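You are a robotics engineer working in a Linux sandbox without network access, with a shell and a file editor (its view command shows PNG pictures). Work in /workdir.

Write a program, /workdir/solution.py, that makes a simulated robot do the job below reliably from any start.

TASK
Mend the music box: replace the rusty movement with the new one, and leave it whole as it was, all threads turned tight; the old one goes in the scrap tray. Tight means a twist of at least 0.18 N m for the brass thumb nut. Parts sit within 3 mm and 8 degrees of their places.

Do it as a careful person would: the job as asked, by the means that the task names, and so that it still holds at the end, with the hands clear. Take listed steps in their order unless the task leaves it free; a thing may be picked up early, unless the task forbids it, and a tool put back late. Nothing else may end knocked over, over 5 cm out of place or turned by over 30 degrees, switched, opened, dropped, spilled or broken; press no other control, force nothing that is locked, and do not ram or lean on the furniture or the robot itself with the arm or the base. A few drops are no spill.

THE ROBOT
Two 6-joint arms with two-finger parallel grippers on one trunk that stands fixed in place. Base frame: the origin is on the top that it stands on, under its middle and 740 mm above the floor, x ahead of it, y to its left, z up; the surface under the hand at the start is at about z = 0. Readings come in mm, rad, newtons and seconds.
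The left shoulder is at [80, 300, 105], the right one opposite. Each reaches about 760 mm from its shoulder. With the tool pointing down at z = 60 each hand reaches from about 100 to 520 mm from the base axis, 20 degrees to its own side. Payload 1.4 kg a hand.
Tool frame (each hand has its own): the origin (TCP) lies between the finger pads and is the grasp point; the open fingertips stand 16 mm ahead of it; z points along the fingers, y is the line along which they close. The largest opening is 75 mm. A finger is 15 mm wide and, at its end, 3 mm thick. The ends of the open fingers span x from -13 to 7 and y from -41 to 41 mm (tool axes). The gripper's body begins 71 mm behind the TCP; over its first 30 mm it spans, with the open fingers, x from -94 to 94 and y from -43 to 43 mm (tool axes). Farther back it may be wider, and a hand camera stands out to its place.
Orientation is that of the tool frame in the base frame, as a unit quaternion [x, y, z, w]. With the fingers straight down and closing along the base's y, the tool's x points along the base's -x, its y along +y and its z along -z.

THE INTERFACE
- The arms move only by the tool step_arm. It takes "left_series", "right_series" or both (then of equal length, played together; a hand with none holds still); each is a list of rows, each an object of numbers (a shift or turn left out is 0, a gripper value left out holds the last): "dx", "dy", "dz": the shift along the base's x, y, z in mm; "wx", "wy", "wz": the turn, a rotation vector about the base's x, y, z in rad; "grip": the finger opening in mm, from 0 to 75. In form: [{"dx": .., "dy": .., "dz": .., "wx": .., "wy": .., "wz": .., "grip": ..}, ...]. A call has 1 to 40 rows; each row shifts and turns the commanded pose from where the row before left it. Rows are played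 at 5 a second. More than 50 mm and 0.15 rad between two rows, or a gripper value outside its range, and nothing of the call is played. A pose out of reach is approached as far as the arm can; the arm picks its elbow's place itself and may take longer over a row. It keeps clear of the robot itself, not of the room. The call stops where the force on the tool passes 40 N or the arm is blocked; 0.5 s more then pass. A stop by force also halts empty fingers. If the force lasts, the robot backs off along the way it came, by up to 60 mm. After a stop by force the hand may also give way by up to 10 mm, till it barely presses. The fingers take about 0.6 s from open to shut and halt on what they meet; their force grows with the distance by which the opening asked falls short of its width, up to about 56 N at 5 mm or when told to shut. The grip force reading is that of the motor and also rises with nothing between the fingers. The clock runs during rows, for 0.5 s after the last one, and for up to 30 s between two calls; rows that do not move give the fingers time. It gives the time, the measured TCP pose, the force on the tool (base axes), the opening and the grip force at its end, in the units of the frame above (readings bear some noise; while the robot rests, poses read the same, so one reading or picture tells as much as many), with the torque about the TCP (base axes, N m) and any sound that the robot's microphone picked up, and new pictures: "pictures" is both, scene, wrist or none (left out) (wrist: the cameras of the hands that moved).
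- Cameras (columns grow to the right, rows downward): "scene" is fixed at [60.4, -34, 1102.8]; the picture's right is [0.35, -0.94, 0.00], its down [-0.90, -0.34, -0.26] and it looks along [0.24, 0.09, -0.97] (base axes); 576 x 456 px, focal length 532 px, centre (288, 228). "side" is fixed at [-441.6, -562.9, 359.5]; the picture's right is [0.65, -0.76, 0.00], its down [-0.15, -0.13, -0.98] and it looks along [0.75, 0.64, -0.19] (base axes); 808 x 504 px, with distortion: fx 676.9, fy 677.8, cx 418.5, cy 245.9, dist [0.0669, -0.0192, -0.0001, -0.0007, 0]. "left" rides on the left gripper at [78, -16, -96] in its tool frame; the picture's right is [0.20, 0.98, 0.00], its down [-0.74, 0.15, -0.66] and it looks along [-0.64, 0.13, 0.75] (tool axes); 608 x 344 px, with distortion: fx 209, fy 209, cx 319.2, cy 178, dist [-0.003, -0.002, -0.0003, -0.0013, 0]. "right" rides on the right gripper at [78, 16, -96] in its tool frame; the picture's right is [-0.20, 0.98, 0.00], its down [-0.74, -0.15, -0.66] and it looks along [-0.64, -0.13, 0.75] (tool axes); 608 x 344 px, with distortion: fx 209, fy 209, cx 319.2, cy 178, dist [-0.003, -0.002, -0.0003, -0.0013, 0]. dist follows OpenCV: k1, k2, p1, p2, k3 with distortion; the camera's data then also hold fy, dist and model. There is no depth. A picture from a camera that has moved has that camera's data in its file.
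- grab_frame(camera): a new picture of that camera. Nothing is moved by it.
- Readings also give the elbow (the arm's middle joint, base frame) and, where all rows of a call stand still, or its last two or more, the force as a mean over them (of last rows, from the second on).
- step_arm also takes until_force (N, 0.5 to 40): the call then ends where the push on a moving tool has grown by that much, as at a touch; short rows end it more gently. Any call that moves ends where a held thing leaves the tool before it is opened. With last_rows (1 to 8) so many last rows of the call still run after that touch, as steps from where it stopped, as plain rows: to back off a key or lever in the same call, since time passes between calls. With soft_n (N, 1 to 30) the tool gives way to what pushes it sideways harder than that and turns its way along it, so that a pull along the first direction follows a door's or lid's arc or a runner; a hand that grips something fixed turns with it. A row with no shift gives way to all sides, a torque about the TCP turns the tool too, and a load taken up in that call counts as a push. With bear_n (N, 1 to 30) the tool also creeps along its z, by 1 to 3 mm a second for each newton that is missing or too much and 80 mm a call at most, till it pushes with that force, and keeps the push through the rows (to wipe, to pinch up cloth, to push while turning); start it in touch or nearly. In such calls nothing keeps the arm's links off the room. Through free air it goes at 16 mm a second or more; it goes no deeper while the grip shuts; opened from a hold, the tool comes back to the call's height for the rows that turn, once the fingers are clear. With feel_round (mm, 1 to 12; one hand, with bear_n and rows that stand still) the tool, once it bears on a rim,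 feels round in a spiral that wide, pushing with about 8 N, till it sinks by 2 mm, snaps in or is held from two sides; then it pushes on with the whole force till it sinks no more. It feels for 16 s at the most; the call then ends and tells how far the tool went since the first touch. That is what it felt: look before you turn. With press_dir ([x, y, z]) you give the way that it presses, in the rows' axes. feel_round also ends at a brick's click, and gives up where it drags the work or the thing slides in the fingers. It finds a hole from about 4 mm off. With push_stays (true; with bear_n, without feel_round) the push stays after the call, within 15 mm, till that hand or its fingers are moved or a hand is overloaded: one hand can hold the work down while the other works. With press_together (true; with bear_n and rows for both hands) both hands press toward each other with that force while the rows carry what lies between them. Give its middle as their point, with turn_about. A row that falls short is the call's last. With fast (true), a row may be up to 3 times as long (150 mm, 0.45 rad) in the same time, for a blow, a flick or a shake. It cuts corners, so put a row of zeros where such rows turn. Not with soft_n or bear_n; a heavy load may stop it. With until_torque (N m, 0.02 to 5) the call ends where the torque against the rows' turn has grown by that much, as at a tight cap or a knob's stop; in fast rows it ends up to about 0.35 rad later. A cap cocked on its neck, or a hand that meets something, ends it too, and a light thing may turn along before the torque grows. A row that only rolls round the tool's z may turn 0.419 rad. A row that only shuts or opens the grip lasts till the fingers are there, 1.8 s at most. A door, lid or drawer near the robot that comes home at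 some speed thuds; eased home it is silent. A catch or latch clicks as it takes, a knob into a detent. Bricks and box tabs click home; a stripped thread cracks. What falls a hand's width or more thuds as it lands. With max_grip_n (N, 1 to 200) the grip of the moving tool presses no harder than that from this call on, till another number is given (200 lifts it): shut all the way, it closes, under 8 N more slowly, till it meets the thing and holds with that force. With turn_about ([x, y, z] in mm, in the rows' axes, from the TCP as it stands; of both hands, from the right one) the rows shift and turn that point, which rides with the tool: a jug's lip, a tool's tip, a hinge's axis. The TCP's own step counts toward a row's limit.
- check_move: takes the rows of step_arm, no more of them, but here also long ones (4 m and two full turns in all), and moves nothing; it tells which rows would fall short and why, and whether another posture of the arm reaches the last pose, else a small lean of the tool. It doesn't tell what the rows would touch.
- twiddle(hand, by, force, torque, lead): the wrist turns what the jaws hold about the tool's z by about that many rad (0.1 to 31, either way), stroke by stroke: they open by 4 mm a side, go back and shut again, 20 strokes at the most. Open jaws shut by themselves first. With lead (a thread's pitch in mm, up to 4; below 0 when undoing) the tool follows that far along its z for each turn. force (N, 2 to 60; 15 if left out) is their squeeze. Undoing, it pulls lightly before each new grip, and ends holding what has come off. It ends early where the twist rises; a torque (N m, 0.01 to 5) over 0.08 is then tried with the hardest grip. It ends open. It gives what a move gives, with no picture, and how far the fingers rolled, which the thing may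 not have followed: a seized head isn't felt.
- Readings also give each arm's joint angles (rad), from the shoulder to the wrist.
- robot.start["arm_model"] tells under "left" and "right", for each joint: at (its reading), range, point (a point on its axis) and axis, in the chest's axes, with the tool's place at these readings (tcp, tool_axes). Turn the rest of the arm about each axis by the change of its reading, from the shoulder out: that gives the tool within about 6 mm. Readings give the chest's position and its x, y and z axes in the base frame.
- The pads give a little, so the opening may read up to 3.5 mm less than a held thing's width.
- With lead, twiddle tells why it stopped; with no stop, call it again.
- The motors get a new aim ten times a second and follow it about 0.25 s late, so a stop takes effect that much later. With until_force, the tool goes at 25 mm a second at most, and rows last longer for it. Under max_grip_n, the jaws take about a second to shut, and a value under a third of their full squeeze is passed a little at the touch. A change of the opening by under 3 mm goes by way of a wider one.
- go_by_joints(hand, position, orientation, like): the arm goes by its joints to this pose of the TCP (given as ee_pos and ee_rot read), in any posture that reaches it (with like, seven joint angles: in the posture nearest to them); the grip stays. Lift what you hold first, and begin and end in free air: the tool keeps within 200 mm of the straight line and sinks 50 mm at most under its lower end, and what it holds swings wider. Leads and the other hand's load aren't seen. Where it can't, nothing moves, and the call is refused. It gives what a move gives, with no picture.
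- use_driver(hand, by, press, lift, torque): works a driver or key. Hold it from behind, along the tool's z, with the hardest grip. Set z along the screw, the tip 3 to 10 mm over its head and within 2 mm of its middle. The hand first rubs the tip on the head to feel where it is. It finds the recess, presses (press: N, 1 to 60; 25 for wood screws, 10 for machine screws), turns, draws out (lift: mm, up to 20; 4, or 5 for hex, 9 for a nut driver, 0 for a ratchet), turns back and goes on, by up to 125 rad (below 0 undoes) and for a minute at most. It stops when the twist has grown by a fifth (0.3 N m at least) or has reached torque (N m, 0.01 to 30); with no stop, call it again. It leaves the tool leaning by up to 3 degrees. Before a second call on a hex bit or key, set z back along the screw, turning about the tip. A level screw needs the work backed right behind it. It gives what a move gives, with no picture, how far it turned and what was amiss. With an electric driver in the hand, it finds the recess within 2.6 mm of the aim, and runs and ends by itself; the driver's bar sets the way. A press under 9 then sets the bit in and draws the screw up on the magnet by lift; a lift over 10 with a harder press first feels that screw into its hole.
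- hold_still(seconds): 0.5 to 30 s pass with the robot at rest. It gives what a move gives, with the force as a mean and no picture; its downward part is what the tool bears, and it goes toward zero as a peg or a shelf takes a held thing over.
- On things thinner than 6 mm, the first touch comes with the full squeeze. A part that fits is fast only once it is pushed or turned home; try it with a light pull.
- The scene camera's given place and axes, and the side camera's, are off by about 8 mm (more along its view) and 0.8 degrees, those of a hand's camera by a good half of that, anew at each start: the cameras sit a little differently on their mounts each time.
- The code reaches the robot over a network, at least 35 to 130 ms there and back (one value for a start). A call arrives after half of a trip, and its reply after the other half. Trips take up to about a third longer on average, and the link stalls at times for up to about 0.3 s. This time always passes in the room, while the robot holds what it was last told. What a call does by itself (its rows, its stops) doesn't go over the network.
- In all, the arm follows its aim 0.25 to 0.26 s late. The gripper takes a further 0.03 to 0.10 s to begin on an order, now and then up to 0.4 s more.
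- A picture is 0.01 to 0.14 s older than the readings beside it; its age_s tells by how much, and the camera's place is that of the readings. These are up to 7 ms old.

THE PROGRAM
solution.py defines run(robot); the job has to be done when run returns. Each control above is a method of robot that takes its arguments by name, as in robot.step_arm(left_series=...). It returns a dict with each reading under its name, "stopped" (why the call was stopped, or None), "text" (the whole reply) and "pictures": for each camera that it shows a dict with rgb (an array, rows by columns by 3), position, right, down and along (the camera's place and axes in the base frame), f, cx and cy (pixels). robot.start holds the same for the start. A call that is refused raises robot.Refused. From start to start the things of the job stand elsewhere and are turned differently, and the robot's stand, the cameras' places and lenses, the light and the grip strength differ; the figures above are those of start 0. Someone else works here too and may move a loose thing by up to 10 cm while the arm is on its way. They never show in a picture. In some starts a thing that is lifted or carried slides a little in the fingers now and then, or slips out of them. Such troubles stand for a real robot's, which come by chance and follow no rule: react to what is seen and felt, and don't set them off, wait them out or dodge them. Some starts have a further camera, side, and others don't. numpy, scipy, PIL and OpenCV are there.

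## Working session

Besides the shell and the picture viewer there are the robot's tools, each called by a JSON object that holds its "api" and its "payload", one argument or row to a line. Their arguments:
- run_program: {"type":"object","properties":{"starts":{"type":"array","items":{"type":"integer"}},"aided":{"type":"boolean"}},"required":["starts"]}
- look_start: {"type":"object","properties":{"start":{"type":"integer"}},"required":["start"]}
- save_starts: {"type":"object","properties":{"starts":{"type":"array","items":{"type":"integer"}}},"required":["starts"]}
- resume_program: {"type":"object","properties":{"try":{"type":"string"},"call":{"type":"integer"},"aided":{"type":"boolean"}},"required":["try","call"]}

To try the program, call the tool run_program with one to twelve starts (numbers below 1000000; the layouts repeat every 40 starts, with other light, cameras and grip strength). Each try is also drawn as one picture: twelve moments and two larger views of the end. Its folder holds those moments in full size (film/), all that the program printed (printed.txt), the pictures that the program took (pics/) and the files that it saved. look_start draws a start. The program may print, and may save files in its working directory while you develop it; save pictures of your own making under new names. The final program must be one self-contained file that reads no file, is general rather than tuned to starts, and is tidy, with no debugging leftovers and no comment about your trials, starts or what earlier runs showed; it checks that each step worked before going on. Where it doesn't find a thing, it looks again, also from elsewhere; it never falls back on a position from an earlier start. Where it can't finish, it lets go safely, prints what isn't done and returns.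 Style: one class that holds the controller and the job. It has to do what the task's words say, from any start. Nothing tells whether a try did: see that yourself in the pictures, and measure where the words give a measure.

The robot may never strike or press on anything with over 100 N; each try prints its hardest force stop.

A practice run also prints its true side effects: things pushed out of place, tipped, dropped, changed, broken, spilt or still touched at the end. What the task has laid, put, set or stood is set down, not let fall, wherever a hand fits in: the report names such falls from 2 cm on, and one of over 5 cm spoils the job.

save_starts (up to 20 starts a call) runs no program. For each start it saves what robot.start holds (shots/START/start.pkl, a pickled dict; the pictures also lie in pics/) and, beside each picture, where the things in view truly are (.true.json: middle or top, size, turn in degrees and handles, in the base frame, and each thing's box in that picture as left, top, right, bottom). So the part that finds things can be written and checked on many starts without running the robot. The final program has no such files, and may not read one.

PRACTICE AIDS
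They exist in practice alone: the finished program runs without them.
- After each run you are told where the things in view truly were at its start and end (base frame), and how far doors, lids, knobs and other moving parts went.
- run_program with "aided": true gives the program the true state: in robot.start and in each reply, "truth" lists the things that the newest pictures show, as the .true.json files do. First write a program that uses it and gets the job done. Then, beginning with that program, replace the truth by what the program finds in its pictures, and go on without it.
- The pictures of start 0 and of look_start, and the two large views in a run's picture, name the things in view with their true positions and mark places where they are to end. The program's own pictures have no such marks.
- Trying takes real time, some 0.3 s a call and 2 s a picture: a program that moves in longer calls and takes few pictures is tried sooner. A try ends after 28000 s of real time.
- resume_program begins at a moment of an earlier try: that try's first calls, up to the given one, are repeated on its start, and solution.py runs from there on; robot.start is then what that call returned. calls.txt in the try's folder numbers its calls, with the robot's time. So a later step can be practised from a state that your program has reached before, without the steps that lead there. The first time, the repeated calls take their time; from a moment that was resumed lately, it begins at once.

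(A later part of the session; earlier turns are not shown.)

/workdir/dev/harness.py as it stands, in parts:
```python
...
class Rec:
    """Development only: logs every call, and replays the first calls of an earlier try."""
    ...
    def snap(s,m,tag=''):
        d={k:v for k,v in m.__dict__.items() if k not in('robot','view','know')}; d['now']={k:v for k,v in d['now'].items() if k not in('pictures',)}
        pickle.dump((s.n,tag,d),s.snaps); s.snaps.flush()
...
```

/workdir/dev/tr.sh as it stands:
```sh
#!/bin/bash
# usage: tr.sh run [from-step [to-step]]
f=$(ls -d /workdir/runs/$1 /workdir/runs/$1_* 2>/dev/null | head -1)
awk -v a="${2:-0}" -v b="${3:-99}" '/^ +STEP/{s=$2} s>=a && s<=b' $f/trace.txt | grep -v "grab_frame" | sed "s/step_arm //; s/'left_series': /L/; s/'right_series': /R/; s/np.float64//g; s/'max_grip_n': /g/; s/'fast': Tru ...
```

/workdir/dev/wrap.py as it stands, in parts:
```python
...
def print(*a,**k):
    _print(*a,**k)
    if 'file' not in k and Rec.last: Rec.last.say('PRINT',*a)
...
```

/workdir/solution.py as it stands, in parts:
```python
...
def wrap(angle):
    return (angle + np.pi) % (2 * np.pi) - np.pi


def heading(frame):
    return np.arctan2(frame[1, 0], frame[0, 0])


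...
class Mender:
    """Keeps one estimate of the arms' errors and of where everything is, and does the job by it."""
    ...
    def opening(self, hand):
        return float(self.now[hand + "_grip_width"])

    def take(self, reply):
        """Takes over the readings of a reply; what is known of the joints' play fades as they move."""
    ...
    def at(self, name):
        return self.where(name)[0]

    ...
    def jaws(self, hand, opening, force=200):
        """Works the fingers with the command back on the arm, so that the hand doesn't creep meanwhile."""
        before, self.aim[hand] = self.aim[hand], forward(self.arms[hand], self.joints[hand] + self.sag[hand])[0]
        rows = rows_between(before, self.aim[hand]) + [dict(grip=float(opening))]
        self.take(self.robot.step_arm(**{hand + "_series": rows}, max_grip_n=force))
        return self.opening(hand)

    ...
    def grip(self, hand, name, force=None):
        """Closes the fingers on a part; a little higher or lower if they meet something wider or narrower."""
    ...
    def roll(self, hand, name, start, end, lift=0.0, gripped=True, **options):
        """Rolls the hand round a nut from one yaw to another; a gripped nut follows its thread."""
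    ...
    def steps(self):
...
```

{"api": "run_program", "payload": {
  "starts": [3,9,12,28],
  "aided": true
}}

```text
start 3: the program ran to its end; ended at 406 s after 179 calls; force stops 0; side effects: music nut1 is still touched; picture: runs/020_start3/film.png
truly, at the start (base frame, mm): new movement middle [180.0, -48.0, 37.0], turned 19.0 degrees; pale wooden cover middle [340.0, 80.0, 58.0], turned -90.0 degrees; silver ring dish middle [340.0, 80.0, 70.0], turned -90.0 degrees; pink ring cone middle [340.0, 80.0, 103.0], turned -90.0 degrees; brass thumb nut middle [340.0, 147.0, 69.0], turned -90.0 degrees; brass thumb nut middle [340.0, 13.0, 69.0], turned -90.0 degrees; music scrap top [414.0, -133.0, 4.0], turned -90.0 degrees; scrap tray middle [414.0, -133.0, 11.0], turned -90.0 degrees; blue parts mat middle [290.0, -130.0, 3.0], turned -90.0 degrees; music box case middle [340.0, 80.0, 44.0], turned -90.0 degrees; leaflet middle [631.0, 148.0, 133.0], turned -91.0 degrees
truly, at the end (base frame, mm): new movement middle [180.0, -48.0, 37.0], turned 19.0 degrees; pale wooden cover middle [338.0, 79.0, 66.0], turned -89.0 degrees; silver ring dish middle [405.0, 251.0, 6.0], turned 135.0 degrees; pink ring cone middle [328.0, 249.0, 28.0], turned -90.0 degrees; brass thumb nut middle [331.0, 324.0, 7.0], turned 92.0 degrees; brass thumb nut middle [339.0, 13.0, 86.0], turned 18.0 degrees; rusty movement middle [338.0, 66.0, 67.0], turned -89.0 degrees; music scrap top [414.0, -133.0, 4.0], turned -90.0 degrees; music box case middle [339.0, 78.0, 51.0], turned -89.0 degrees; blue parts mat middle [290.0, -130.0, 3.0], turned -90.0 degrees; scrap tray middle [414.0, -133.0, 11.0], turned -90.0 degrees; leaflet middle [631.0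, 148.0, 133.0], turned -91.0 degrees
Trying again: a move ended early: stopped in row 12 (left hand): the held thing left the tool; the commanded pose is now the measured one
Trying again: a move ended early: stopped in row 9 (left hand): the held thing left the tool; the commanded pose is now the measured one
Trying again: there is no free spot for the right nut
Trying again: there is no free spot for the right nut
Trying again: there is no free spot for the right nut
Trying again: there is no free spot for the right nut
Trying again: there is no free spot for the right nut
Trying again: there is no free spot for the right nut
Trying again: there is no free spot for the right nut
Trying again: there is no free spot for the right nut
Trying again: there is no free spot for the right nut
Trying again: there is no free spot for the right nut
Trying again: there is no free spot for the right nut
Trying again: there is no free spot for the right nut
Trying again: there is no free spot for the right nut
Trying again: there is no free spot for the right nut
Trying again: there is no free spot for the right nut
Trying again: there is no free spot for the right nut
Trying again: there is no free spot for the right nut
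Trying again: there is no free spot for the right nut
Trying again: there is no free spot for the right nut
Trying again: there is no free spot for the right nut
FAILED take off the right nut

start 9: the program ran to its end; ended at 1264 s after 641 calls; force stops 0; side effects: none; picture: runs/020_start9/film.png
truly, at the start (base frame, mm): new movement middle [213.0, -315.0, 37.0], turned 73.0 degrees; pale wooden cover middle [340.0, -20.0, 58.0], turned -90.0 degrees; silver ring dish middle [340.0, -20.0, 70.0], turned -90.0 degrees; pink ring cone middle [340.0, -20.0, 103.0], turned -90.0 degrees; brass thumb nut middle [340.0, 47.0, 69.0], turned -90.0 degrees; brass thumb nut middle [340.0, -87.0, 69.0], turned -90.0 degrees; music scrap top [433.0, -240.0, 4.0], turned -96.0 degrees; scrap tray middle [433.0, -240.0, 11.0], turned -96.0 degrees; blue parts mat middle [290.0, -230.0, 3.0], turned -90.0 degrees; leaflet middle [541.0, 94.0, 133.0], turned -86.0 degrees; music box case middle [340.0, -20.0, 44.0], turned -90.0 degrees
truly, at the end (base frame, mm): new movement middle [340.0, -33.0, 59.0], turned -90.0 degrees; pale wooden cover middle [340.0, -20.0, 58.0], turned -91.0 degrees; silver ring dish middle [339.0, -20.0, 69.0], turned -88.0 degrees; pink ring cone middle [339.0, -20.0, 103.0], turned -90.0 degrees; brass thumb nut middle [341.0, 47.0, 69.0], turned 55.0 degrees; brass thumb nut middle [339.0, -87.0, 69.0], turned -22.0 degrees; rusty movement middle [431.0, -242.0, 41.0], turned -97.0 degrees; music scrap top [433.0, -239.0, 4.0], turned -96.0 degrees; blue parts mat middle [290.0, -230.0, 3.0], turned -90.0 degrees; scrap tray middle [433.0, -239.0, 11.0], turned -96.0 degrees
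Trying again: a move ended early: stopped in row 8 (right hand): the held thing left the tool; the commanded pose is now the measured one
Trying again: the new movement doesn't sit in its place
Trying again: the new movement doesn't sit in its place
Trying again: the new movement doesn't sit in its place

start 12: the program ran to its end; ended at 941 s after 488 calls; force stops 0; side effects: none; picture: runs/020_start12/film.png
truly, at the start (base frame, mm): new movement middle [216.0, -280.0, 40.0], turned -153.0 degrees; pale wooden cover middle [340.0, -20.0, 58.0], turned -90.0 degrees; silver ring dish middle [340.0, -20.0, 70.0], turned -90.0 degrees; pink ring cone middle [340.0, -20.0, 103.0], turned -90.0 degrees; brass thumb nut middle [340.0, 47.0, 69.0], turned -90.0 degrees; brass thumb nut middle [340.0, -87.0, 69.0], turned -90.0 degrees; music scrap top [423.0, -249.0, 4.0], turned -99.0 degrees; scrap tray middle [423.0, -249.0, 11.0], turned -99.0 degrees; blue parts mat middle [278.0, -254.0, 2.0], turned -69.0 degrees; leaflet middle [614.0, -106.0, 133.0], turned -87.0 degrees; music box case middle [340.0, -20.0, 44.0], turned -90.0 degrees
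truly, at the end (base frame, mm): new movement middle [340.0, -33.0, 59.0], turned -91.0 degrees; pale wooden cover middle [339.0, -21.0, 58.0], turned -91.0 degrees; silver ring dish middle [340.0, -19.0, 70.0], turned -91.0 degrees; pink ring cone middle [340.0, -20.0, 103.0], turned -92.0 degrees; brass thumb nut middle [341.0, 47.0, 69.0], turned 45.0 degrees; brass thumb nut middle [339.0, -87.0, 69.0], turned 37.0 degrees; rusty movement middle [422.0, -251.0, 41.0], turned -99.0 degrees; music scrap top [423.0, -249.0, 4.0], turned -99.0 degrees; blue parts mat middle [278.0, -254.0, 3.0], turned -69.0 degrees; scrap tray middle [423.0, -249.0, 11.0], turned -99.0 degrees

start 28: the program ran to its end; ended at 1061 s after 520 calls; force stops 0; side effects: none; picture: runs/020_start28/film.png
truly, at the start (base frame, mm): new movement middle [323.0, -237.0, 37.0], turned 62.0 degrees; pale wooden cover middle [340.0, 80.0, 58.0], turned -90.0 degrees; silver ring dish middle [340.0, 80.0, 70.0], turned -90.0 degrees; pink ring cone middle [340.0, 80.0, 103.0], turned -90.0 degrees; brass thumb nut middle [340.0, 147.0, 69.0], turned -90.0 degrees; brass thumb nut middle [340.0, 13.0, 69.0], turned -90.0 degrees; music scrap top [425.0, -145.0, 4.0], turned -90.0 degrees; scrap tray middle [425.0, -145.0, 11.0], turned -90.0 degrees; blue parts mat middle [290.0, -130.0, 3.0], turned -90.0 degrees; music box case middle [340.0, 80.0, 44.0], turned -90.0 degrees; leaflet middle [601.0, -29.0, 133.0], turned -91.0 degrees
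truly, at the end (base frame, mm): new movement middle [341.0, 68.0, 59.0], turned -90.0 degrees; pale wooden cover middle [340.0, 81.0, 58.0], turned -91.0 degrees; silver ring dish middle [341.0, 81.0, 69.0], turned -89.0 degrees; pink ring cone middle [340.0, 81.0, 103.0], turned -90.0 degrees; brass thumb nut middle [341.0, 147.0, 69.0], turned 52.0 degrees; brass thumb nut middle [340.0, 13.0, 69.0], turned 24.0 degrees; rusty movement middle [422.0, -147.0, 41.0], turned -90.0 degrees; music scrap top [425.0, -145.0, 4.0], turned -90.0 degrees; blue parts mat middle [290.0, -130.0, 3.0], turned -90.0 degrees; scrap tray middle [425.0, -145.0, 11.0], turned -90.0 degrees; music box case middle [340.0, 80.0, 44.0], turned -90.0 degrees
Trying again: the new movement doesn't sit in its place
```

```bash
cd /workdir; W=260 dev/tr.sh 020_start3 4 4 | grep -v "^[0-9]* L.*g[0-9]" | tail -60 | head -48
```

```text
    swing ('left', (-2.5973165983913735), (1.0026834016086243))
    swing ('left', (-2.5973165983913735), (1.0026834016086243))
161 {L40} t 376.2 [338.2, 10.9, 109.8] F [1.7, -2.4, 0.2] T [0.02, -0.02, -0.01] g 40.0 0.1 
    look board 0.47 case 0.40 rusty 0.35 cover 0.13 Rnut 0.36 | tool [ -3.9 -69.7 110.3]
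163 {L6} t 378.7 [339.8, 13.4, 85.6] F [0.6, -0.9, -0.3] T [0.0, -0.02, 0.03] g 40.0 0.0 
    look board 0.50 case 0.27 rusty 0.64 cover 0.28 Rnut 0.33 | tool [ -2.7 -67.8  85.5]
165 {L7} t 381.3 [342.9, 12.6, 87.2] F [-0.5, -0.5, 0.7] T [0.02, 0.01, 0.02] g 40.0 0.0 
166 {L7} t 383.3 [341.4, 12.9, 85.6] F [0.3, -0.5, 1.6] T [0.01, 0.0, -0.01] g 40.0 0.0 
    settled [0.91 0.74 0.28]
167 {L2, g200} t 384.6 [340.6, 12.4, 86.5] F [-1.6, 3.1, 1.0] T [0.05, -0.01, -0.02] g 24.6 51.6 
168 {L12, fast} t 386.8 [356.7, 4.2, 90.5] F [-4.0, 3.9, -1.7] T [-0.06, -0.03, 0.01] g 0.0 39.7 stopped in row 9 (left hand): the held thing left the tool
    PRINT Trying again: a move ended early: stopped in row 9 (left hand): the held thing left the tool
169 {L2, g200} t 388.3 [355.2, 7.0, 91.9] F [0.4, -0.8, 0.2] T [0.01, -0.01, 0.05] g 74.9 0.1 
170 {L8} t 390.6 [311.2, 48.5, 149.2] F [3.7, -3.6, 2.1] T [-0.04, 0.0, -0.01] g 74.9 0.1 
    look board 0.45 case 0.32 rusty 0.25 cover 0.41 | tool [-30.8 -34.4 149.1]
    spot left right nut True score 0.80 cpu 2 [345.   9.  71.] 8 tilt 35 truth [([331.0, 324.0, 7.0], 92.0, 0), ([339.0, 14.0, 74.0], 20.0, 0)]
    FOUND right nut on None
    choose right nut left yaw -0.73 lean 0.50
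    choose right nut left yaw -0.73 lean 0.50
172 {L6} t 396.6 [337.8, 19.7, 128.7] F [2.7, -3.1, 1.1] T [-0.01, 0.04, 0.0] g 40.0 0.1 
    look board 0.53 case 0.39 rusty 0.17 cover 0.44 Rnut 0.42 | tool [ -4.2 -62.8 128.1]
    truth Rnut [([331.0, 324.0, 7.0], 92.0, 0, 0.0), ([339.0, 14.0, 74.0], 20.0, 0, 67.0)] est [344.6   8.2  70.1] 9 board [342.6  77.7]
174 {L8} t 399.4 [338.3, 17.7, 85.4] F [2.9, -2.8, 1.8] T [0.03, -0.01, 0.03] g 40.0 0.1 
    look board 0.49 case 0.22 rusty 0.32 cover 0.46 Rnut 0.44 | tool [ -3.9 -65.   84.1]
    truth Rnut [([331.0, 324.0, 7.0], 92.0, 0, 0.0), ([339.0, 14.0, 74.0], 20.0, 0, 67.0)] est [344.6   7.5  69. ] 8 board [342.3  77.3]
176 {L7} t 402.1 [341.1, 17.0, 87.2] F [-0.6, 0.8, 0.7] T [0.0, -0.04, 0.02] g 40.0 0.2 
    settled [1.41 0.66 0.26]
177 {L2, g30} t 403.9 [340.6, 17.1, 87.0] F [-1.9, 2.3, -0.5] T [-0.05, -0.02, -0.01] g 24.6 30.4 
178 {L5} t 405.6 [340.4, 16.9, 99.0] F [-4.2, 3.3, -6.2] T [-0.13, -0.02, 0.02] g 24.6 30.7 
    look board 0.41 case 0.08 rusty 0.20 cover 0.14 Rnut 0.40 | tool [ -2.6 -66.4  98.1] held [  2.  -70.1  80.2] in hand [-4.4 -0.3 18.3] tilt 33.3
    truth Rnut [([331.0, 324.0, 7.0], 92.0, 0, 0.0), ([339.0, 13.0, 86.0], 18.0, 5, 77.0)] est [343.8   7.5  80.5] 8 board [342.3  77.3]
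    PRINT Trying again: there is no free spot for the right nut
    PRINT Trying again: there is no free spot for the right nut
    PRINT Trying again: there is no free spot for the right nut
    PRINT Trying again: there is no free spot for the right nut
    PRINT Trying again: there is no free spot for the right nut
    PRINT Trying again: there is no free spot for the right nut
    PRINT Trying again: there is no free spot for the right nut
    PRINT Trying again: there is no free spot for the right nut
    PRINT Trying again: there is no free spot for the right nut
    PRINT Trying again: there is no free spot for the right nut
    PRINT Trying again: there is no free spot for the right nut
    PRINT Trying again: there is no free spot for the right nut
    PRINT Trying again: there is no free spot for the right nut
    PRINT Trying again: there is no free spot for the right nut
    PRINT Trying again: there is no free spot for the right nut
    PRINT Trying again: there is no free spot for the right nut
    PRINT Trying again: there is no free spot for the right nut
```

View /workdir/runs/020_start3/film.png

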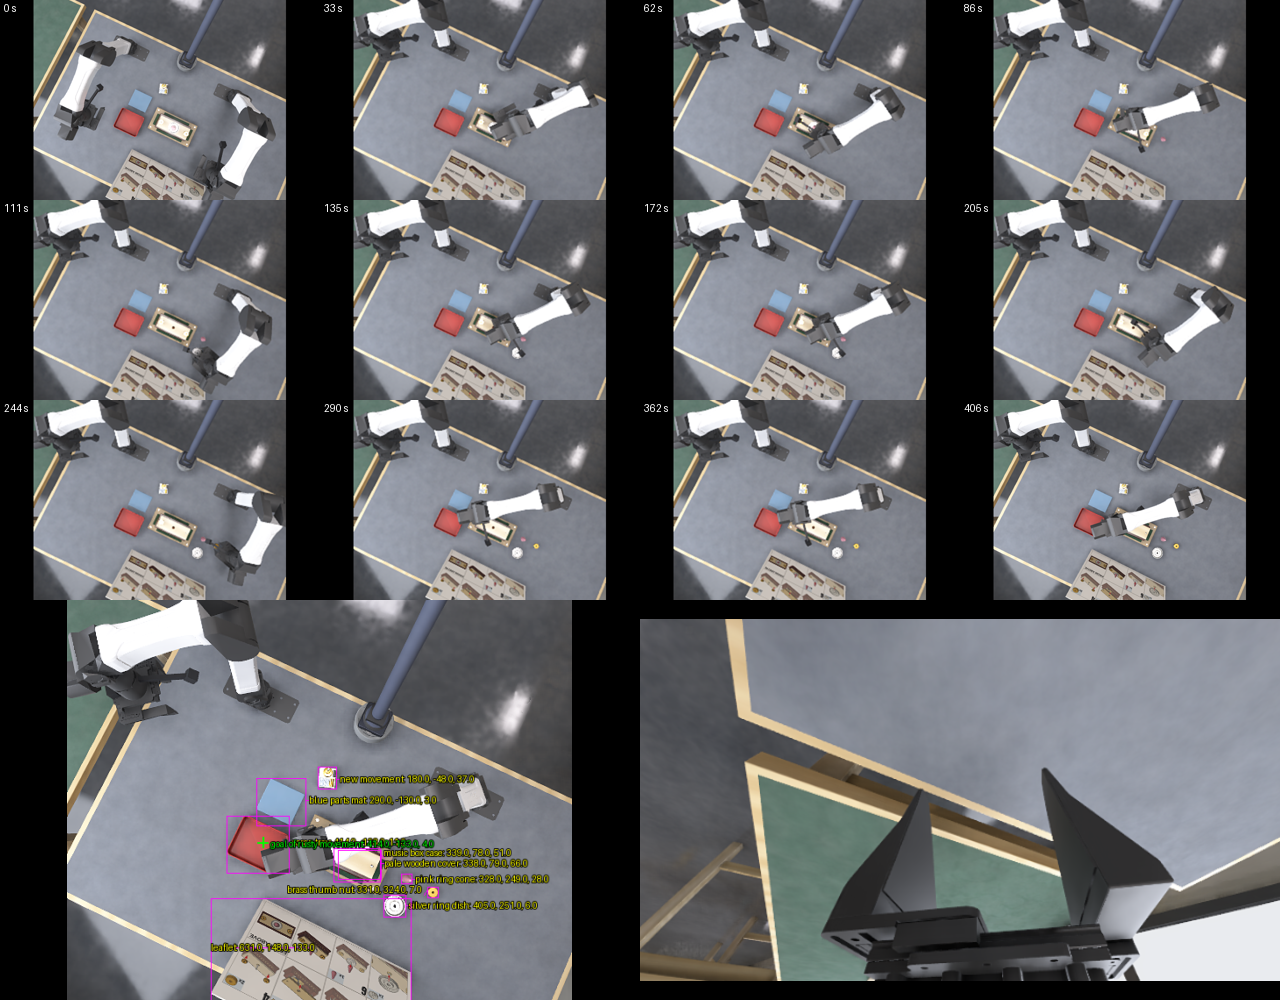

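```bash
cd /workdir; W=200 dev/tr.sh 020_start3 4 4 | head -68 | cut -c1-200
```

```text
    STEP 4 take off the right nut call 109 t 243.9 real 369 cpu 29
    swing ('left', (-2.5947476791877007), (1.0052523208122974))
    swing ('left', (-2.5947476791877007), (1.0052523208122974))
110 {L40} t 253.3 [359.0, 166.9, 134.8] F [-5.1, 3.6, -3.3] T [-0.05, 0.01, 0.04] g 39.7 0.2 
111 {L22} t 258.4 [344.2, 14.8, 105.1] F [2.8, -2.4, 1.3] T [0.03, 0.02, 0.03] g 39.7 0.0 
    look board 0.64 case 0.29 rusty 0.32 cover 0.29 Rnut 0.30 | tool [  2.2 -66.1 105.4]
113 {L6} t 260.8 [341.1, 13.8, 80.4] F [-0.8, 1.2, -0.2] T [-0.02, -0.01, -0.03] g 39.7 0.1 
    look board 0.61 case 0.15 rusty 0.56 cover 0.50 Rnut 0.31 | tool [ -0.9 -66.8  80.6]
    settled [0.49 0.91 0.37]
115 {L2, g200} t 262.7 [341.9, 14.0, 81.0] F [-0.5, -0.4, -0.3] T [-0.09, -0.08, 0.0] g 24.3 51.9 
116 {L12, fast} t 265.9 [341.3, 15.5, 82.1] F [-2.4, 0.7, 0.6] T [0.01, -0.01, -0.08] g 24.3 52.2 
117 {L2, g200} t 267.2 [341.6, 14.9, 83.3] F [-0.9, 1.1, -0.6] T [0.01, -0.05, -0.02] g 36.5 0.1 
118 {L13, fast} t 270.4 [342.2, 12.4, 84.8] F [2.5, -2.4, 0.8] T [0.05, 0.03, 0.03] g 36.5 0.0 
119 {L2, g30} t 271.9 [342.9, 13.6, 84.8] F [2.3, -2.0, -0.1] T [0.08, -0.01, -0.03] g 24.6 25.1 
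120 {L12, fast} t 274.9 [341.2, 14.7, 84.9] F [5.0, -4.7, 2.9] T [0.07, 0.06, -0.07] g 24.6 31.1 
121 {L2, g200} t 276.1 [341.4, 14.5, 87.2] F [-3.6, 1.9, -1.2] T [-0.02, 0.01, 0.01] g 35.5 0.1 
122 {L13, fast} t 279.4 [341.0, 14.1, 82.5] F [0.9, -1.0, -0.6] T [-0.01, -0.04, -0.01] g 35.5 0.1 
123 {L2, g30} t 280.8 [341.9, 14.2, 82.5] F [-3.3, 5.2, 0.2] T [-0.15, -0.1, -0.01] g 25.0 30.6 
124 {L12, fast} t 283.9 [341.7, 14.7, 82.9] F [3.7, -5.1, 0.0] T [-0.02, -0.05, -0.07] g 25.0 30.7 
125 {L2, g200} t 285.1 [341.7, 14.9, 83.9] F [-2.3, 2.1, -1.5] T [-0.05, -0.01, -0.02] g 35.8 0.1 
126 {L13, fast} t 288.4 [342.8, 13.2, 82.2] F [0.5, -1.2, 0.4] T [0.05, -0.01, 0.05] g 35.8 0.0 
127 {L2, g30} t 290.0 [344.0, 14.3, 82.2] F [2.6, -2.1, 1.5] T [0.11, 0.05, 0.0] g 24.6 30.0 
128 {L12, fast} t 293.0 [341.4, 15.0, 82.9] F [5.5, -5.1, 2.0] T [0.19, 0.11, -0.06] g 24.6 30.8 
129 {L2, g200} t 294.3 [340.8, 15.2, 83.3] F [-0.8, 1.4, -0.2] T [0.0, -0.01, 0.0] g 36.5 0.1 
130 {L13, fast} t 297.5 [340.9, 14.3, 83.4] F [1.4, -1.8, -0.7] T [-0.01, 0.0, 0.05] g 36.5 0.1 
131 {L2, g30} t 299.1 [341.6, 14.0, 83.7] F [2.7, -3.0, 0.8] T [0.03, -0.03, -0.05] g 24.6 31.0 
132 {L12, fast} t 302.2 [341.3, 15.7, 83.9] F [-0.5, -1.2, -1.0] T [0.02, 0.04, -0.05] g 24.6 31.4 
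133 {L2, g200} t 303.4 [341.3, 15.3, 85.2] F [-2.8, 2.1, -1.0] T [0.0, 0.0, 0.02] g 36.5 0.0 
134 {L13, fast} t 306.6 [341.5, 13.5, 81.7] F [4.1, -5.4, 1.4] T [0.09, -0.04, 0.01] g 36.5 0.1 
135 {L2, g30} t 308.4 [343.1, 14.2, 82.1] F [2.5, -3.2, 0.3] T [-0.02, -0.03, 0.07] g 25.0 31.0 
136 {L12, fast} t 311.4 [341.3, 14.8, 82.7] F [6.5, -4.8, -0.3] T [0.2, 0.11, -0.1] g 25.0 30.7 
137 {L2, g200} t 313.0 [341.4, 14.8, 82.4] F [0.6, 0.0, -0.8] T [0.0, -0.04, 0.01] g 35.5 0.0 
138 {L13, fast} t 316.3 [342.3, 13.5, 83.1] F [-0.4, 1.2, -0.2] T [0.02, -0.04, 0.02] g 35.5 0.0 
139 {L2, g30} t 317.7 [343.2, 13.8, 85.8] F [-1.3, 1.4, -0.1] T [-0.04, -0.03, -0.01] g 24.6 30.2 
140 {L12, fast} t 320.7 [340.9, 14.7, 86.2] F [5.0, -5.2, 2.4] T [0.09, 0.11, -0.08] g 24.6 30.4 
141 {L2, g200} t 322.2 [340.3, 14.4, 86.0] F [-0.6, 0.3, -1.0] T [-0.04, 0.02, 0.0] g 35.5 0.0 
142 {L13, fast} t 325.4 [340.6, 13.8, 83.8] F [3.2, -6.4, 0.8] T [0.07, 0.01, 0.05] g 35.5 0.0 
143 {L2, g30} t 326.8 [341.4, 14.5, 84.7] F [-3.5, 5.1, 0.1] T [0.01, -0.12, 0.02] g 24.6 29.8 
144 {L12, fast} t 329.9 [341.7, 16.4, 85.3] F [4.4, -3.1, 2.0] T [0.04, 0.05, -0.06] g 24.6 30.5 
145 {L2, g200} t 331.4 [340.9, 16.9, 84.7] F [-0.6, 1.3, -0.3] T [-0.02, 0.0, -0.01] g 36.5 0.1 
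146 {L13, fast} t 334.6 [340.8, 14.4, 85.5] F [3.2, -3.2, 1.8] T [-0.01, 0.02, 0.04] g 36.5 0.0 
147 {L2, g30} t 336.2 [341.9, 14.7, 83.8] F [-0.5, 1.2, 0.1] T [-0.04, 0.02, 0.0] g 25.0 30.5 
148 {L12, fast} t 339.2 [340.9, 15.6, 84.3] F [-0.1, -0.3, -0.5] T [-0.08, 0.07, -0.06] g 24.6 30.6 
149 {L2, g200} t 340.5 [341.0, 15.7, 84.3] F [-0.9, -0.5, -0.3] T [0.06, 0.05, -0.01] g 35.5 0.0 
150 {L13, fast} t 343.7 [342.4, 13.3, 82.6] F [2.5, -2.7, 0.3] T [-0.01, -0.01, 0.02] g 35.5 0.1 
151 {L2, g30} t 345.1 [343.2, 14.8, 82.8] F [-2.5, 2.3, -0.5] T [0.0, -0.03, 0.01] g 25.0 29.9 
152 {L12, fast} t 348.2 [340.6, 14.0, 83.5] F [3.6, -4.2, -0.3] T [-0.09, -0.04, -0.09] g 25.0 30.6 
153 {L2, g200} t 349.7 [340.1, 14.1, 83.2] F [-0.2, 0.7, -1.8] T [-0.06, 0.04, -0.02] g 35.8 0.0 
154 {L13, fast} t 352.9 [342.2, 15.6, 86.4] F [4.5, -5.9, 1.9] T [0.07, 0.02, 0.01] g 35.8 0.0 
155 {L2, g30} t 354.4 [343.1, 15.3, 86.9] F [-0.6, 1.8, 0.1] T [-0.03, -0.07, -0.02] g 25.0 25.4 
156 {L12, fast} t 357.4 [340.2, 14.7, 87.5] F [5.4, -4.6, 1.3] T [0.07, 0.11, -0.07] g 24.6 31.1 
157 {L2, g200} t 358.6 [340.3, 14.7, 87.9] F [-0.5, 0.3, -0.5] T [0.03, 0.0, -0.01] g 36.5 0.0 
158 {L13, fast} t 361.9 [341.3, 15.1, 83.6] F [-0.5, -0.1, -0.3] T [0.0, 0.0, 0.01] g 36.5 0.0 
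159 {L2, g30} t 363.5 [343.1, 15.3, 83.5] F [-4.3, 4.0, 0.8] T [0.02, -0.06, 0.05] g 24.6 31.2 
160 {L12, fast} t 367.1 [349.0, 30.1, 84.8] F [-4.0, 3.9, -2.2] T [0.01, -0.07, 0.0] g 0.0 12.7 stopped in row 12 (left hand): the held thing left the tool
    PRINT Trying again: a move ended early: stopped in row 12 (left hand): the held thing left the tool
    swing ('left', (-2.5973165983913735), (1.0026834016086243))
    swing ('left', (-2.5973165983913735), (1.0026834016086243))
161 {L40} t 376.2 [338.2, 10.9, 109.8] F [1.7, -2.4, 0.2] T [0.02, -0.02, -0.01] g 40.0 0.1 
    look board 0.47 case 0.40 rusty 0.35 cover 0.13 Rnut 0.36 | tool [ -3.9 -69.7 110.3]
163 {L6} t 378.7 [339.8, 13.4, 85.6] F [0.6, -0.9, -0.3] T [0.0, -0.02, 0.03] g 40.0 0.0 
    look board 0.50 case 0.27 rusty 0.64 cover 0.28 Rnut 0.33 | tool [ -2.7 -67.8  85.5]
165 {L7} t 381.3 [342.9, 12.6, 87.2] F [-0.5, -0.5, 0.7] T [0.02, 0.01, 0.02] g 40.0 0.0 
166 {L7} t 383.3 [341.4, 12.9, 85.6] F [0.3, -0.5, 1.6] T [0.01, 0.0, -0.01] g 40.0 0.0 
    settled [0.91 0.74 0.28]
167 {L2, g200} t 384.6 [340.6, 12.4, 86.5] F [-1.6, 3.1, 1.0] T [0.05, -0.01, -0.02] g 24.6 51.6 
168 {L12, fast} t 386.8 [356.7, 4.2, 90.5] F [-4.0, 3.9, -1.7] T [-0.06, -0.03, 0.01] g 0.0 39.7 stopped in row 9 (left hand): the held thing left the tool
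    PRINT Trying again: a move ended early: stopped in row 9 (left hand): the held thing left the tool
```

```bash
cd /workdir; cat /tmp/d3.txt /tmp/d4.txt | grep -a -c "^[0-9]* t"; cat /tmp/d3.txt /tmp/d4.txt | uniq -c | grep -a "FAIL\|Trying\|(-\|([0-4]," | cut -c1-240 | head -20; for r in 9 12 28; do echo "== $r"; grep -a "OFF\|inspected\|PRINT\|FOUND\|spot left\|spot right" runs/020_start$r/trace.txt | cut -c1-200; done
```

```text
80
      1 1 t531 cpu10 (2, 'fit the right nut', ['new movement']) L con(309,299) L dis(384,299) L lef(309,374) L rig(384,399) L cov(284,449) R rus(356,-147) L l3.6 L l3.6 L
      4 Trying again: a straight move is out of reach
      1 22 FAIL tighten the right nut RuntimeError("the right nut couldn't be tightened")
== 9
    spot right tray True score 0.69 cpu 0 [ 436. -220.    0.] 87 tilt 0 truth [([433.0, -240.0, 11.0], -96.0, 0)]
    spot right new movement True score 0.70 cpu 2 [ 219. -307.    0.] 76 tilt 0 truth [([213.0, -315.0, 37.0], 73.0, 0)]
    PRINT Trying again: a move ended early: stopped in row 8 (right hand): the held thing left the tool; the commanded pose is now the measured one
    spot right new movement True score 0.70 cpu 15 [ 225. -336.   -0.] 95 tilt 0 truth [([216.0, -346.0, 37.0], 92.0, 0)]
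    FOUND new movement on None
    OFF new movement [ 0.14 -0.44  2.67 -1.36  0.59 -0.98]
    PRINT Trying again: the new movement doesn't sit in its place
    OFF new movement [ 0.26 -0.99  2.68 -1.04  0.25 -0.59]
    PRINT Trying again: the new movement doesn't sit in its place
    OFF new movement [ 0.17 -0.79  2.76 -0.2  -0.08  0.07]
    PRINT Trying again: the new movement doesn't sit in its place
    inspected new movement [-0.63 -1.12  0.46 -0.92  0.45 -0.32]
    inspected cover [-0.25 -0.53  0.92  0.24 -0.06 -0.14]
    inspected right nut [ 0.63 -0.52  0.45 -0.17 -0.37  0.02]
    inspected left nut [ 0.07  1.13 -1.14  0.42 -0.02  0.19]
    inspected dish [ 0.55 -0.54 -0.02 -0.07 -0.29 -0.17]
    inspected cone [0.44 0.61 0.48 0.56 0.28 0.17]
== 12
    spot right tray True score 0.67 cpu 0 [ 419. -260.   -0.] 79 tilt 0 truth [([423.0, -249.0, 11.0], -99.0, 0)]
    spot right new movement True score 0.77 cpu 2 [ 216. -282.    4.] -154 tilt 6 truth [([216.0, -280.0, 40.0], -153.0, 6)]
    inspected new movement [-0.15 -0.69  0.73 -1.17  0.09 -0.  ]
    inspected cover [-0.08  0.34  0.16  0.29  0.15 -0.03]
    inspected right nut [-0.16  0.37  0.28 -0.41 -0.18  0.02]
    inspected left nut [ 0.07  0.85 -1.44 -0.53  0.43 -0.38]
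    inspected dish [-0.96  0.86  1.22  1.3  -0.77 -0.05]
    inspected cone [ 0.06  0.23  0.24  0.95 -1.28 -0.01]
== 28
    spot right tray True score 0.68 cpu 0 [ 419. -159.   -0.] -93 tilt 0 truth [([425.0, -145.0, 11.0], -90.0, 0)]
    spot right new movement False score 0.36 cpu 2 truth [([241.0, -274.0, 37.0], 61.0, 0)]
    spot right new movement True score 0.70 cpu 22 [ 231. -281.    0.] 59 tilt 0 truth [([241.0, -274.0, 37.0], 61.0, 0)]
    OFF new movement [ 0.18 -0.53  2.24 -0.56 -0.32 -0.22]
    PRINT Trying again: the new movement doesn't sit in its place
    inspected new movement [-1.02  0.55  1.92  0.19  0.73  0.78]
    inspected cover [ 1.21  0.33  0.82  0.11  0.06 -0.26]
    inspected right nut [ 0.33 -0.77  0.37 -0.24  0.09  0.08]
    inspected left nut [ 0.13  0.22 -1.1   0.09  0.24 -0.19]
    spot left dish True score 0.53 cpu 0 [231. 168.  -0.] -71 tilt 0 truth [([224.0, 176.0, 6.0], -68.0, 0)]
    inspected dish [ 0.26 -0.15 -0.78  0.18 -0.75 -0.24]
    inspected cone [ 0.61  0.03 -0.46  0.03 -0.77 -0.07]
```

```bash
cd /workdir; cat dev/exlib.py dev/ex10.py; for i in 3 4 5 6 7 8 9; do echo "#### ex$i"; cat dev/ex$i.py | cut -c1-220; done | head -110; ls runs | tr '\n' ' '
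```

```text
class X:
    def __init__(s,robot,m,h): s.r=robot; s.m=m; s.h=h; s.say=robot.say
    def look(s,tag,sweep=0,box=True,names=()):
        m,h=s.m,s.h
        r=s.r.grab_frame(camera=h); v=view_of(r['pictures'][h]); before=m.tool(h); q=m.sight_box(h,v,sweep) if box else 0
        s.say('look',tag,'merit %.2f'%q,'moved',step_of(inv(before)@m.tool(h))*[1,1,1,57,57,57],'box',m.state[:3],'tool in box',apply(inv(m.box()),m.tool(h)[:3,3]))
        s.truth=r.get('truth',[])
        if names: s.say('truth',[(t['name'],t.get('centre'),t['yaw'],t.get('tilt'),t.get('foot_top_z')) for t in s.truth if any(n in t['name'] for n in names)])
        s.r.snap(m,tag)
    def at(s,p): return apply(s.m.box(),p)
    def miss(s,goal): s.say('miss',step_of(inv(goal)@s.m.tool(s.h))*[1,1,1,57,57,57],'sag',s.m.sag[s.h]*1000,'drag',s.m.drag[s.h]*1000)
    def settle(s,goal,**k): s.m.settle(s.h,goal,**k); s.miss(goal)
    def arcpath(s,c,y0,y1,rise=0,step=0.3):
        n=int(abs(y1-y0)/step)+1
        return [s.m.reach(s.h,pointing(c+UP*rise*t,y0+(y1-y0)*t),margin=0.0) for t in np.arange(1,n+1)/n]
    def pick(s,name,seat,p,yaw,opening,force,lift,hover=25):
        m,h=s.m,s.h; goal=pointing(p,yaw)
        m.travel(h,raised(goal,hover),grip=opening); s.miss(raised(goal,hover)); s.look(name+' above')
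        m.slide(h,goal,5,rest=1,free=True); s.miss(goal); s.look(name+' around')
        s.say('grip',m.jaws(h,0,force)); s.look(name+' gripped')
        m.held[h]=(name,inv(m.tool(h))@seat)
        if name in m.on_box: m.on_box.remove(name)
        m.loose.pop(name,None)
        g=raised(m.tool(h),lift); m.slide(h,g,6); s.miss(g); s.look(name+' lifted')
    def put(s,spot,opening,yaw=None,floor=0):
        m,h=s.m,s.h; name,grasp=m.held[h]
        tool=pointing(list(spot)+[0],bearing(m.arms[h],spot) if yaw is None else yaw); goal=raised(tool,floor-(tool@grasp)[2,3])
        m.travel(h,raised(goal,10)); s.miss(raised(goal,10)); s.look(name+' over table',box=False)
        for d in (2,-1,-4):
            m.slide(h,raised(goal,d),3); s.say('height',(m.tool(h)@grasp)[2,3])
        f=m.tool(h)@grasp; m.jaws(h,opening); m.loose[name]=upright((f[0,3],f[1,3],floor),heading(f)); del m.held[h]
        m.slide(h,raised(m.tool(h),25)); s.look(name+' put',box=False)
def run(robot):
    n,tag,d=[s for s in read_snaps('017_start12') if s[0]==279][-1]; robot=Rec(robot,n0=n); m=revive(d,robot); hand='right'; name='cover'
    local=m.seat(name)[1]
    def over(by, shift=(0, 0, 0),yaw=0): return raised(m.at('case') @ local@upright(np.array(shift,float),yaw), by) @ inv(m.frames[name])
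    def height(): return (inv(local) @ m.relative(name,'case')[0])[2, 3]
    def true():
        r=robot.grab_frame(camera='right'); T={t['name']:t for t in r['truth']}
        return T['pale wooden cover']['foot_top_z']
    def stuck(shift,yaw):
        m.slide(hand,over(13),pace=4); m.loosen('case',[0.7,0.7,0,0,0,0.007]); m.look(hand)
        m.slide(hand,over(9,shift,yaw),over(-3,shift,yaw),pace=3); t=true(); print('lowered h %.1f'%height(),t,end=' '); return t[1]>63.5
    def sweep(shift,yaw,down):
        s=np.array(shift); m.slide(hand,over(-down,s,yaw),over(-down,-s,-yaw),over(-down,s,yaw),over(-down),pace=3)
    def both(k,down=1): sweep((0,7,0),0,down) if k%2==0 else sweep((0,0,0),0.06,down)
    def both2(k): sweep((0,6,0),0,0) if k%2==0 else sweep((6,0,0),0.0,0)
    def peck(k):
        s=toward(k*2.4)*0.8*(k>0); m.slide(hand,over(9,s),over(-3,s),pace=3)
    def ring(k):
        m.slide(hand,*[over(1.5+3.5*(-1)**i,toward(i*0.9+k)*2.5,0.02*np.sin(i*0.6+k)) for i in range(10)],over(-3),pace=8)
    variants=[('long/yaw',both),('peck',peck),('long/lat',both2),('hop',ring)]
    k=0
    for trial in range(16):
        a=trial*2.1+0.4*(trial//3)
        if stuck(toward(a)*(1.5+trial%3),0.015*(trial%3-1)):
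            nm,f=variants[k%len(variants)]; k+=1; print('->',nm,end=' ')
            for c in range(4):
                f(c); t=true(); print('| h %.1f'%height(),t,np.round(m.now['right_ft_force']),end=' ')
                if t[1]<63.5: print('IN',end=''); break
        print()
#### ex3
def run(robot):
    robot=Rec(robot,n0=140); m=revive(pickle.load(open('/workdir/dev/s006_140.pkl','rb')),robot); h='left'; x=X(robot,m,h); say=robot.say; arm=m.arms[h]
    p=x.at((0,67,65+TIP+2.7)); az=bearing(arm,p); A=1.7
    m.play(h,x.arcpath(p,az-1.5,az-A),rest=1,free=True); x.miss(pointing(p,az-A))
    m.jaws(h,0,30)
    for k in range(26):
        if k: m.jaws(h,0)
        m.play(h,x.arcpath(p,az-A,az+A,0.43+2.5),fast=True); x.miss(pointing(p+UP*0.43,az+A)); p=p+UP*0.43
        if k%2==1:
            z0=m.tool(h)[2,3]; m.slide(h,pointing(p+UP*6,az+A),rest=1); say('pull',m.tool(h)[2,3]-p[2])
            x.look('nut',box=False,names=['nut'])
            if m.tool(h)[2,3]-p[2]>4.5: break
            m.slide(h,pointing(p,az+A))
        m.jaws(h,36)
        m.play(h,x.arcpath(p,az+A,az-A),fast=True,rest=1,free=True); x.miss(pointing(p,az-A))
    m.slide(h,raised(m.tool(h),15)); x.look('nut lifted',box=False,names=['nut'])
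#### ex4
def run(robot):
    robot=Rec(robot,n0=171); d=[s for s in read_snaps('007') if s[0]==171][0][2]; m=revive(d,robot); h='left'; x=X(robot,m,h); say=robot.say; arm=m.arms[h]
    p=x.at((0,67,65+TIP+2.7+6*0.43)); az=bearing(arm,p); A=1.7
    def tr(): x.look('nut',box=False,names=['nut'])
    m.slide(h,pointing(p,az+A)); tr()
    m.jaws(h,36); tr()
    m.play(h,x.arcpath(p,az+A,az),fast=True,rest=1,free=True); m.jaws(h,0); tr()
    y=az
    for d in (0.1,0.1,0.2,0.4,-0.4,-0.4,-0.4,-0.4,-0.4,0.4,0.4):
        m.play(h,x.arcpath(p,y,y+d,step=0.13),rest=2); y+=d; x.miss(pointing(p,y)); tr()
#### ex5
def run(robot):
    robot=Rec(robot,n0=200); d=read_snaps('008')[-1]; m=revive(d[2],robot); h='left'; x=X(robot,m,h); say=robot.say; arm=m.arms[h]; say(d[0])
    p=x.at((0,67,65+TIP+5)); az=bearing(arm,p); A=1.75
    def tr(): x.look('nut',box=False,names=['nut'])
    m.jaws(h,36)
    y=wrap(heading(m.tool(h))+np.pi)
    for k in range(10):
        m.play(h,x.arcpath(p,y,az+A),fast=True,rest=1,free=True); x.miss(pointing(p,az+A)); m.jaws(h,0)
        ok=m.play(h,x.arcpath(p,az+A,az-A,-0.45),fast=True,until_torque=0.15); p=p-UP*0.45; y=az-A; x.miss(pointing(p,y))
        if k==9 or not ok: tr()
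        m.jaws(h,36)
        if not ok: y=wrap(heading(m.tool(h))+np.pi); break
    m.play(h,x.arcpath(p,y,az+A),fast=True,rest=1,free=True); x.settle(pointing(p,az+A),within=1); m.jaws(h,0,200); y=az+A; tr()
    hard=0
    for k in range(45):
        step=0.04 if hard else 0.12
        m.play(h,x.arcpath(p,y,y-step,step=0.13),rest=2); y-=step; x.miss(pointing(p,y))
        if m.now['left_wrist_torque'][2]>0.15 or hard: hard+=1; tr()
        if hard>12 or y<az-A: break
    m.jaws(h,40); tr()
#### ex6
def run(robot):
    robot=Rec(robot,n0=171); d=[s for s in read_snaps('007') if s[0]==171][0][2]; m=revive(d,robot); h='left'; x=X(robot,m,h); say=robot.say; arm=m.arms[h]
    def hold(name,tips):
        m.held[h]=(name,inv(m.tool(h))@upright(m.tool(h)[:3,3]-UP*(TIP+tips))); m.on_box.remove(name)
    hold('left nut',2.5); m.slide(h,raised(m.tool(h),20)); x.look('nut lifted',names=['nut']); x.put((205,365),45)
    p=x.at((0,-67,66+TIP)); az=bearing(arm,p); A=1.8
    m.travel(h,pointing(p+UP*40,az-A),grip=38); x.look('nut above'); p=x.at((0,-67,66+TIP)); m.slide(h,pointing(p,az-A),5,rest=1,free=True); x.miss(pointing(p,az-A)); x.look('nut around')
    total=2*np.pi*6+1.5; n=int(total/(2*A))+1; size=total/n; say('strokes',n,size)
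    for k in range(n):
        m.jaws(h,0,30 if k==0 else None); rise=size/2/np.pi*0.8
        m.play(h,x.arcpath(p,az-A,az-A+size,rise+(2.5 if k==n-1 else 1)),fast=True); p=p+UP*rise; x.miss(pointing(p,az-A+size))
        if k==n-1: break
        m.jaws(h,36); m.play(h,x.arcpath(p,az-A+size,az-A),fast=True,rest=1,free=True)
    m.slide(h,raised(m.tool(h),8),4); x.look('nut up',box=False,names=['nut'])
    hold('right nut',4); m.slide(h,raised(m.tool(h),20)); x.look('nut lifted',names=['nut']); x.put((245,535),45)
    for y in (-67,67):
        p=x.at((0,y,110)); az=bearing(arm,p)
        for sw in (-1.3,1.3): m.travel(h,pointing(p,az+sw),grip=75); x.look('stud')
    x.pick('cover',m.box()@pose(SEATS['cover']),x.at((0,0,55.5+TIP)),m.state[2]-np.pi/2,75,25,50,hover=45); x.look('cover',names=['cover'])
    x.put((95,620),75,yaw=np.pi); x.look('cover',box=False,names=['cover'])
    az=bearing(arm,x.at((0,0,0)))
    for sw,z,off in ((1.5,125,0),(0.7,125,0),(0,125,0),(-0.7,125,0),(-1.5,125,0),(-1.5,125,45),(-0.7,125,45),(0,125,45),(0.7,125,45),(1.5,125,45)):
        m.travel(h,pointing(x.at((0,-8,z))+off*np.array([np.cos(az+sw),np.sin(az+sw),0]),az+sw),lean=0.3); x.look('inside',names=['rusty'] if sw==0 else ())
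#### ex7
def run(robot):
    robot=Rec(robot,n0=253); d=[s for s in read_snaps('010') if s[0]==253][0][2]; m=revive(d,robot); h='left'; x=X(robot,m,h); say=robot.say; arm=m.arms[h]
    x.pick('cover',m.box()@pose(SEATS['cover']),x.at((0,0,57+TIP)),m.state[2]-np.pi/2,75,25,50,hover=35); x.look('cover',names=['cover'])
    x.put((95,620),75,yaw=np.pi); x.look('cover',box=False,names=['cover'])
    az=bearing(arm,x.at((0,0,0)))
    for sw,z,off in ((1.5,125,0),(0.7,125,0),(0,125,0),(-0.7,125,0),(-1.5,125,0),(-1.5,125,45),(-0.7,125,45),(0,125,45),(0.7,125,45),(1.5,125,45)):
        m.travel(h,pointing(x.at((0,-8,z))+off*np.array([np.cos(az+sw),np.sin(az+sw),0]),az+sw),lean=0.3); x.look('inside',names=['rusty'] if sw==0 else ())
#### ex8
def run(robot):
    robot=Rec(robot,n0=292); d=[s for s in read_snaps('011') if s[0]==292][0][2]; m=revive(d,robot); h='left'; x=X(robot,m,h); say=robot.say; arm=m.arms[h]
    az=bearing(arm,x.at((0,0,0)))
    x.pick('rusty movement',m.box()@upright((0,-12,22),-np.pi/2),x.at((0,0,48+TIP)),az-1.0,30,25,55,hover=55); x.look('rusty',names=['rusty'])
    x.put((345,-55),40,yaw=bearing(arm,(345,-55))-1.5,floor=4); x.look('rusty',box=False,names=['rusty'])
    m.slide(h,raised(m.tool(h),30),lean=0.4)
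    for sw,z,off in ((-1.5,110,45),(-0.7,110,45),(0,110,45),(0.7,110,45),(1.5,110,45),(1.0,110,10),(0,110,10),(-1.0,110,10)):
        m.travel(h,pointing(x.at((0,-8,z))+off*np.array([np.cos(az+sw),np.sin(az+sw),0]),az+sw),lean=0.3,grip=75); x.look('empty')
    c=np.array([116,144,0.]); az=bearing(arm,c)
    for sw,z,off in ((-1.5,105,0),(-0.8,105,20),(0,105,30),(0.8,105,20),(1.5,105,0),(1.5,105,50),(0,105,65),(-1.5,105,50)):
        try: m.travel(h,pointing(c+UP*z+off*np.array([np.cos(az+sw),np.sin(az+sw),0]),az+sw),lean=0.3,grip=75); x.look('new',box=False)
        except RuntimeError as e: say(e)
#### ex9
def run(robot):
    m=Mender(robot); h='left'; arm=m.arms[h]; o=arm['points'][0]*(1,1,0); out=open('map.txt','w')
    def row(a,b): return dict(zip(("dx","dy","dz","wx","wy","wz"),np.r_[b[:3,3]-a[:3,3],turn_of(b@inv(a))].tolist()))
    for az in (-1.0,):
      for lean in (0,-0.3,0.3):
        for z in (40,85,125):
            for sw in (-2,-1.5,-1,-0.5,0,0.5,1,1.5,2):
                d=np.array([np.cos(az),np.sin(az),0])
                fr=[m.aim[h],pointing(o+d*280+UP*z,az),pointing(o+d*280+UP*z,az+sw,lean)]+[pointing(o+d*r+UP*z,az+sw,lean) for r in range(240,60,-5)]
                r=robot.check_move(left_series=[row(a,b) for a,b in zip(fr,fr[1:])])
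                print(az,lean,z,sw,{k:v for k,v in r.items()},file=out,flush=True)
003_start1 004_start19 004_start2 004_start38 004_start7 005_start38 006_start38 007_start38 008_start38 009_start38 010_start38 011_start38 012_start38 013_start38 014_start1 014_start38 015_start38 016_start38 017_start0 017_start12 017_start17 017_start2 017_start28 017_start3 017_start30 017_start9 018_start12 019_start12 020_start12 020_start28 020_start3 020_start9 
```

```bash
cd /workdir; cp -r src dev/old/src_020; cat > dev/exp.py <<'E'

class Break(BaseException): pass
def replayed(robot,run,upto):
    """Replays a try's first calls (the last one a jaws or picture call) and gives the controller as it then was."""
    robot=Rec(robot,replay=run,upto=upto); m=Mender(robot); take=m.take
    def hooked(r):
        take(r)
        if robot.n==upto: raise Break
        return r
    m.take=hooked
    try:
        for label,step in m.steps(): step()
    except Break: pass
    del m.take
    robot.snap(m,'break')
    return robot,m
def true_of(robot,hand,*words):
    r=robot.grab_frame(camera=hand)
    return [(t['name'].split()[-1],t['centre'][:2],t['yaw'],t.get('tilt'),t['foot_top_z'][0]) for t in r['truth'] if any(w in t['name'] for w in words)]
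E
cat > dev/ex11.py <<'E'
def run(robot):
    robot,m=replayed(robot,'020_start3',155); h='left'; name='right nut'
    low,high=-2.5947476791877007,1.0052523208122974
    def tr(tag): print(tag,[t for t in true_of(robot,h,'nut','case') if t[1][1]<100],'z %.1f'%m.at(h)[2,3],'yaw %.2f'%wrap(heading(m.at(h))+np.pi),'F',m.now[h+'_ft_force'],'Tz',m.now[h+'_wrist_torque'][2],'g',m.opening(h))
    tr('gripped'); a=m.wound[name]; print('angle',a)
    m.roll(h,name,low,low+a,1.0); tr('11th')
    m.jaws(h,36); tr('open'); m.roll(h,name,low+a,low,gripped=False,rest=1); m.grip(h,name); tr('gripped')
    y=low
    def go(d,lift,tag):
        nonlocal y
        ok=m.roll(h,name,y,y+d,lift,until_torque=0.25); y=y+d if ok else low+(heading(m.at(h))+np.pi-low+0.5)%(2*np.pi)-0.5; tr('%s %+.2f %s'%(tag,d,ok)); return ok
    for k in range(10):
        if not go(0.29,0.2*k,'ccw'): break
E
cat > dev/buildx.sh <<'E'
#!/bin/bash
# usage: buildx.sh experiment-file [source folder]
cd /workdir; cat ${2:-src}/[a-e]_*.py dev/harness.py dev/wrap.py dev/exp.py $1 > solution.py; python3 -m py_compile solution.py
E
chmod +x dev/buildx.sh; dev/buildx.sh dev/ex11.py; sed -n '150,162p' runs/020_start3/calls.txt | cut -c1-150
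```

```text
150 343.7 s step_arm
151 345.1 s step_arm
152 348.2 s step_arm
153 349.7 s step_arm
154 352.9 s step_arm
155 354.4 s step_arm
156 357.4 s step_arm
157 358.6 s step_arm
158 361.9 s step_arm
159 363.5 s step_arm
160 367.1 s step_arm
161 376.2 s step_arm
162 376.3 s grab_frame
```

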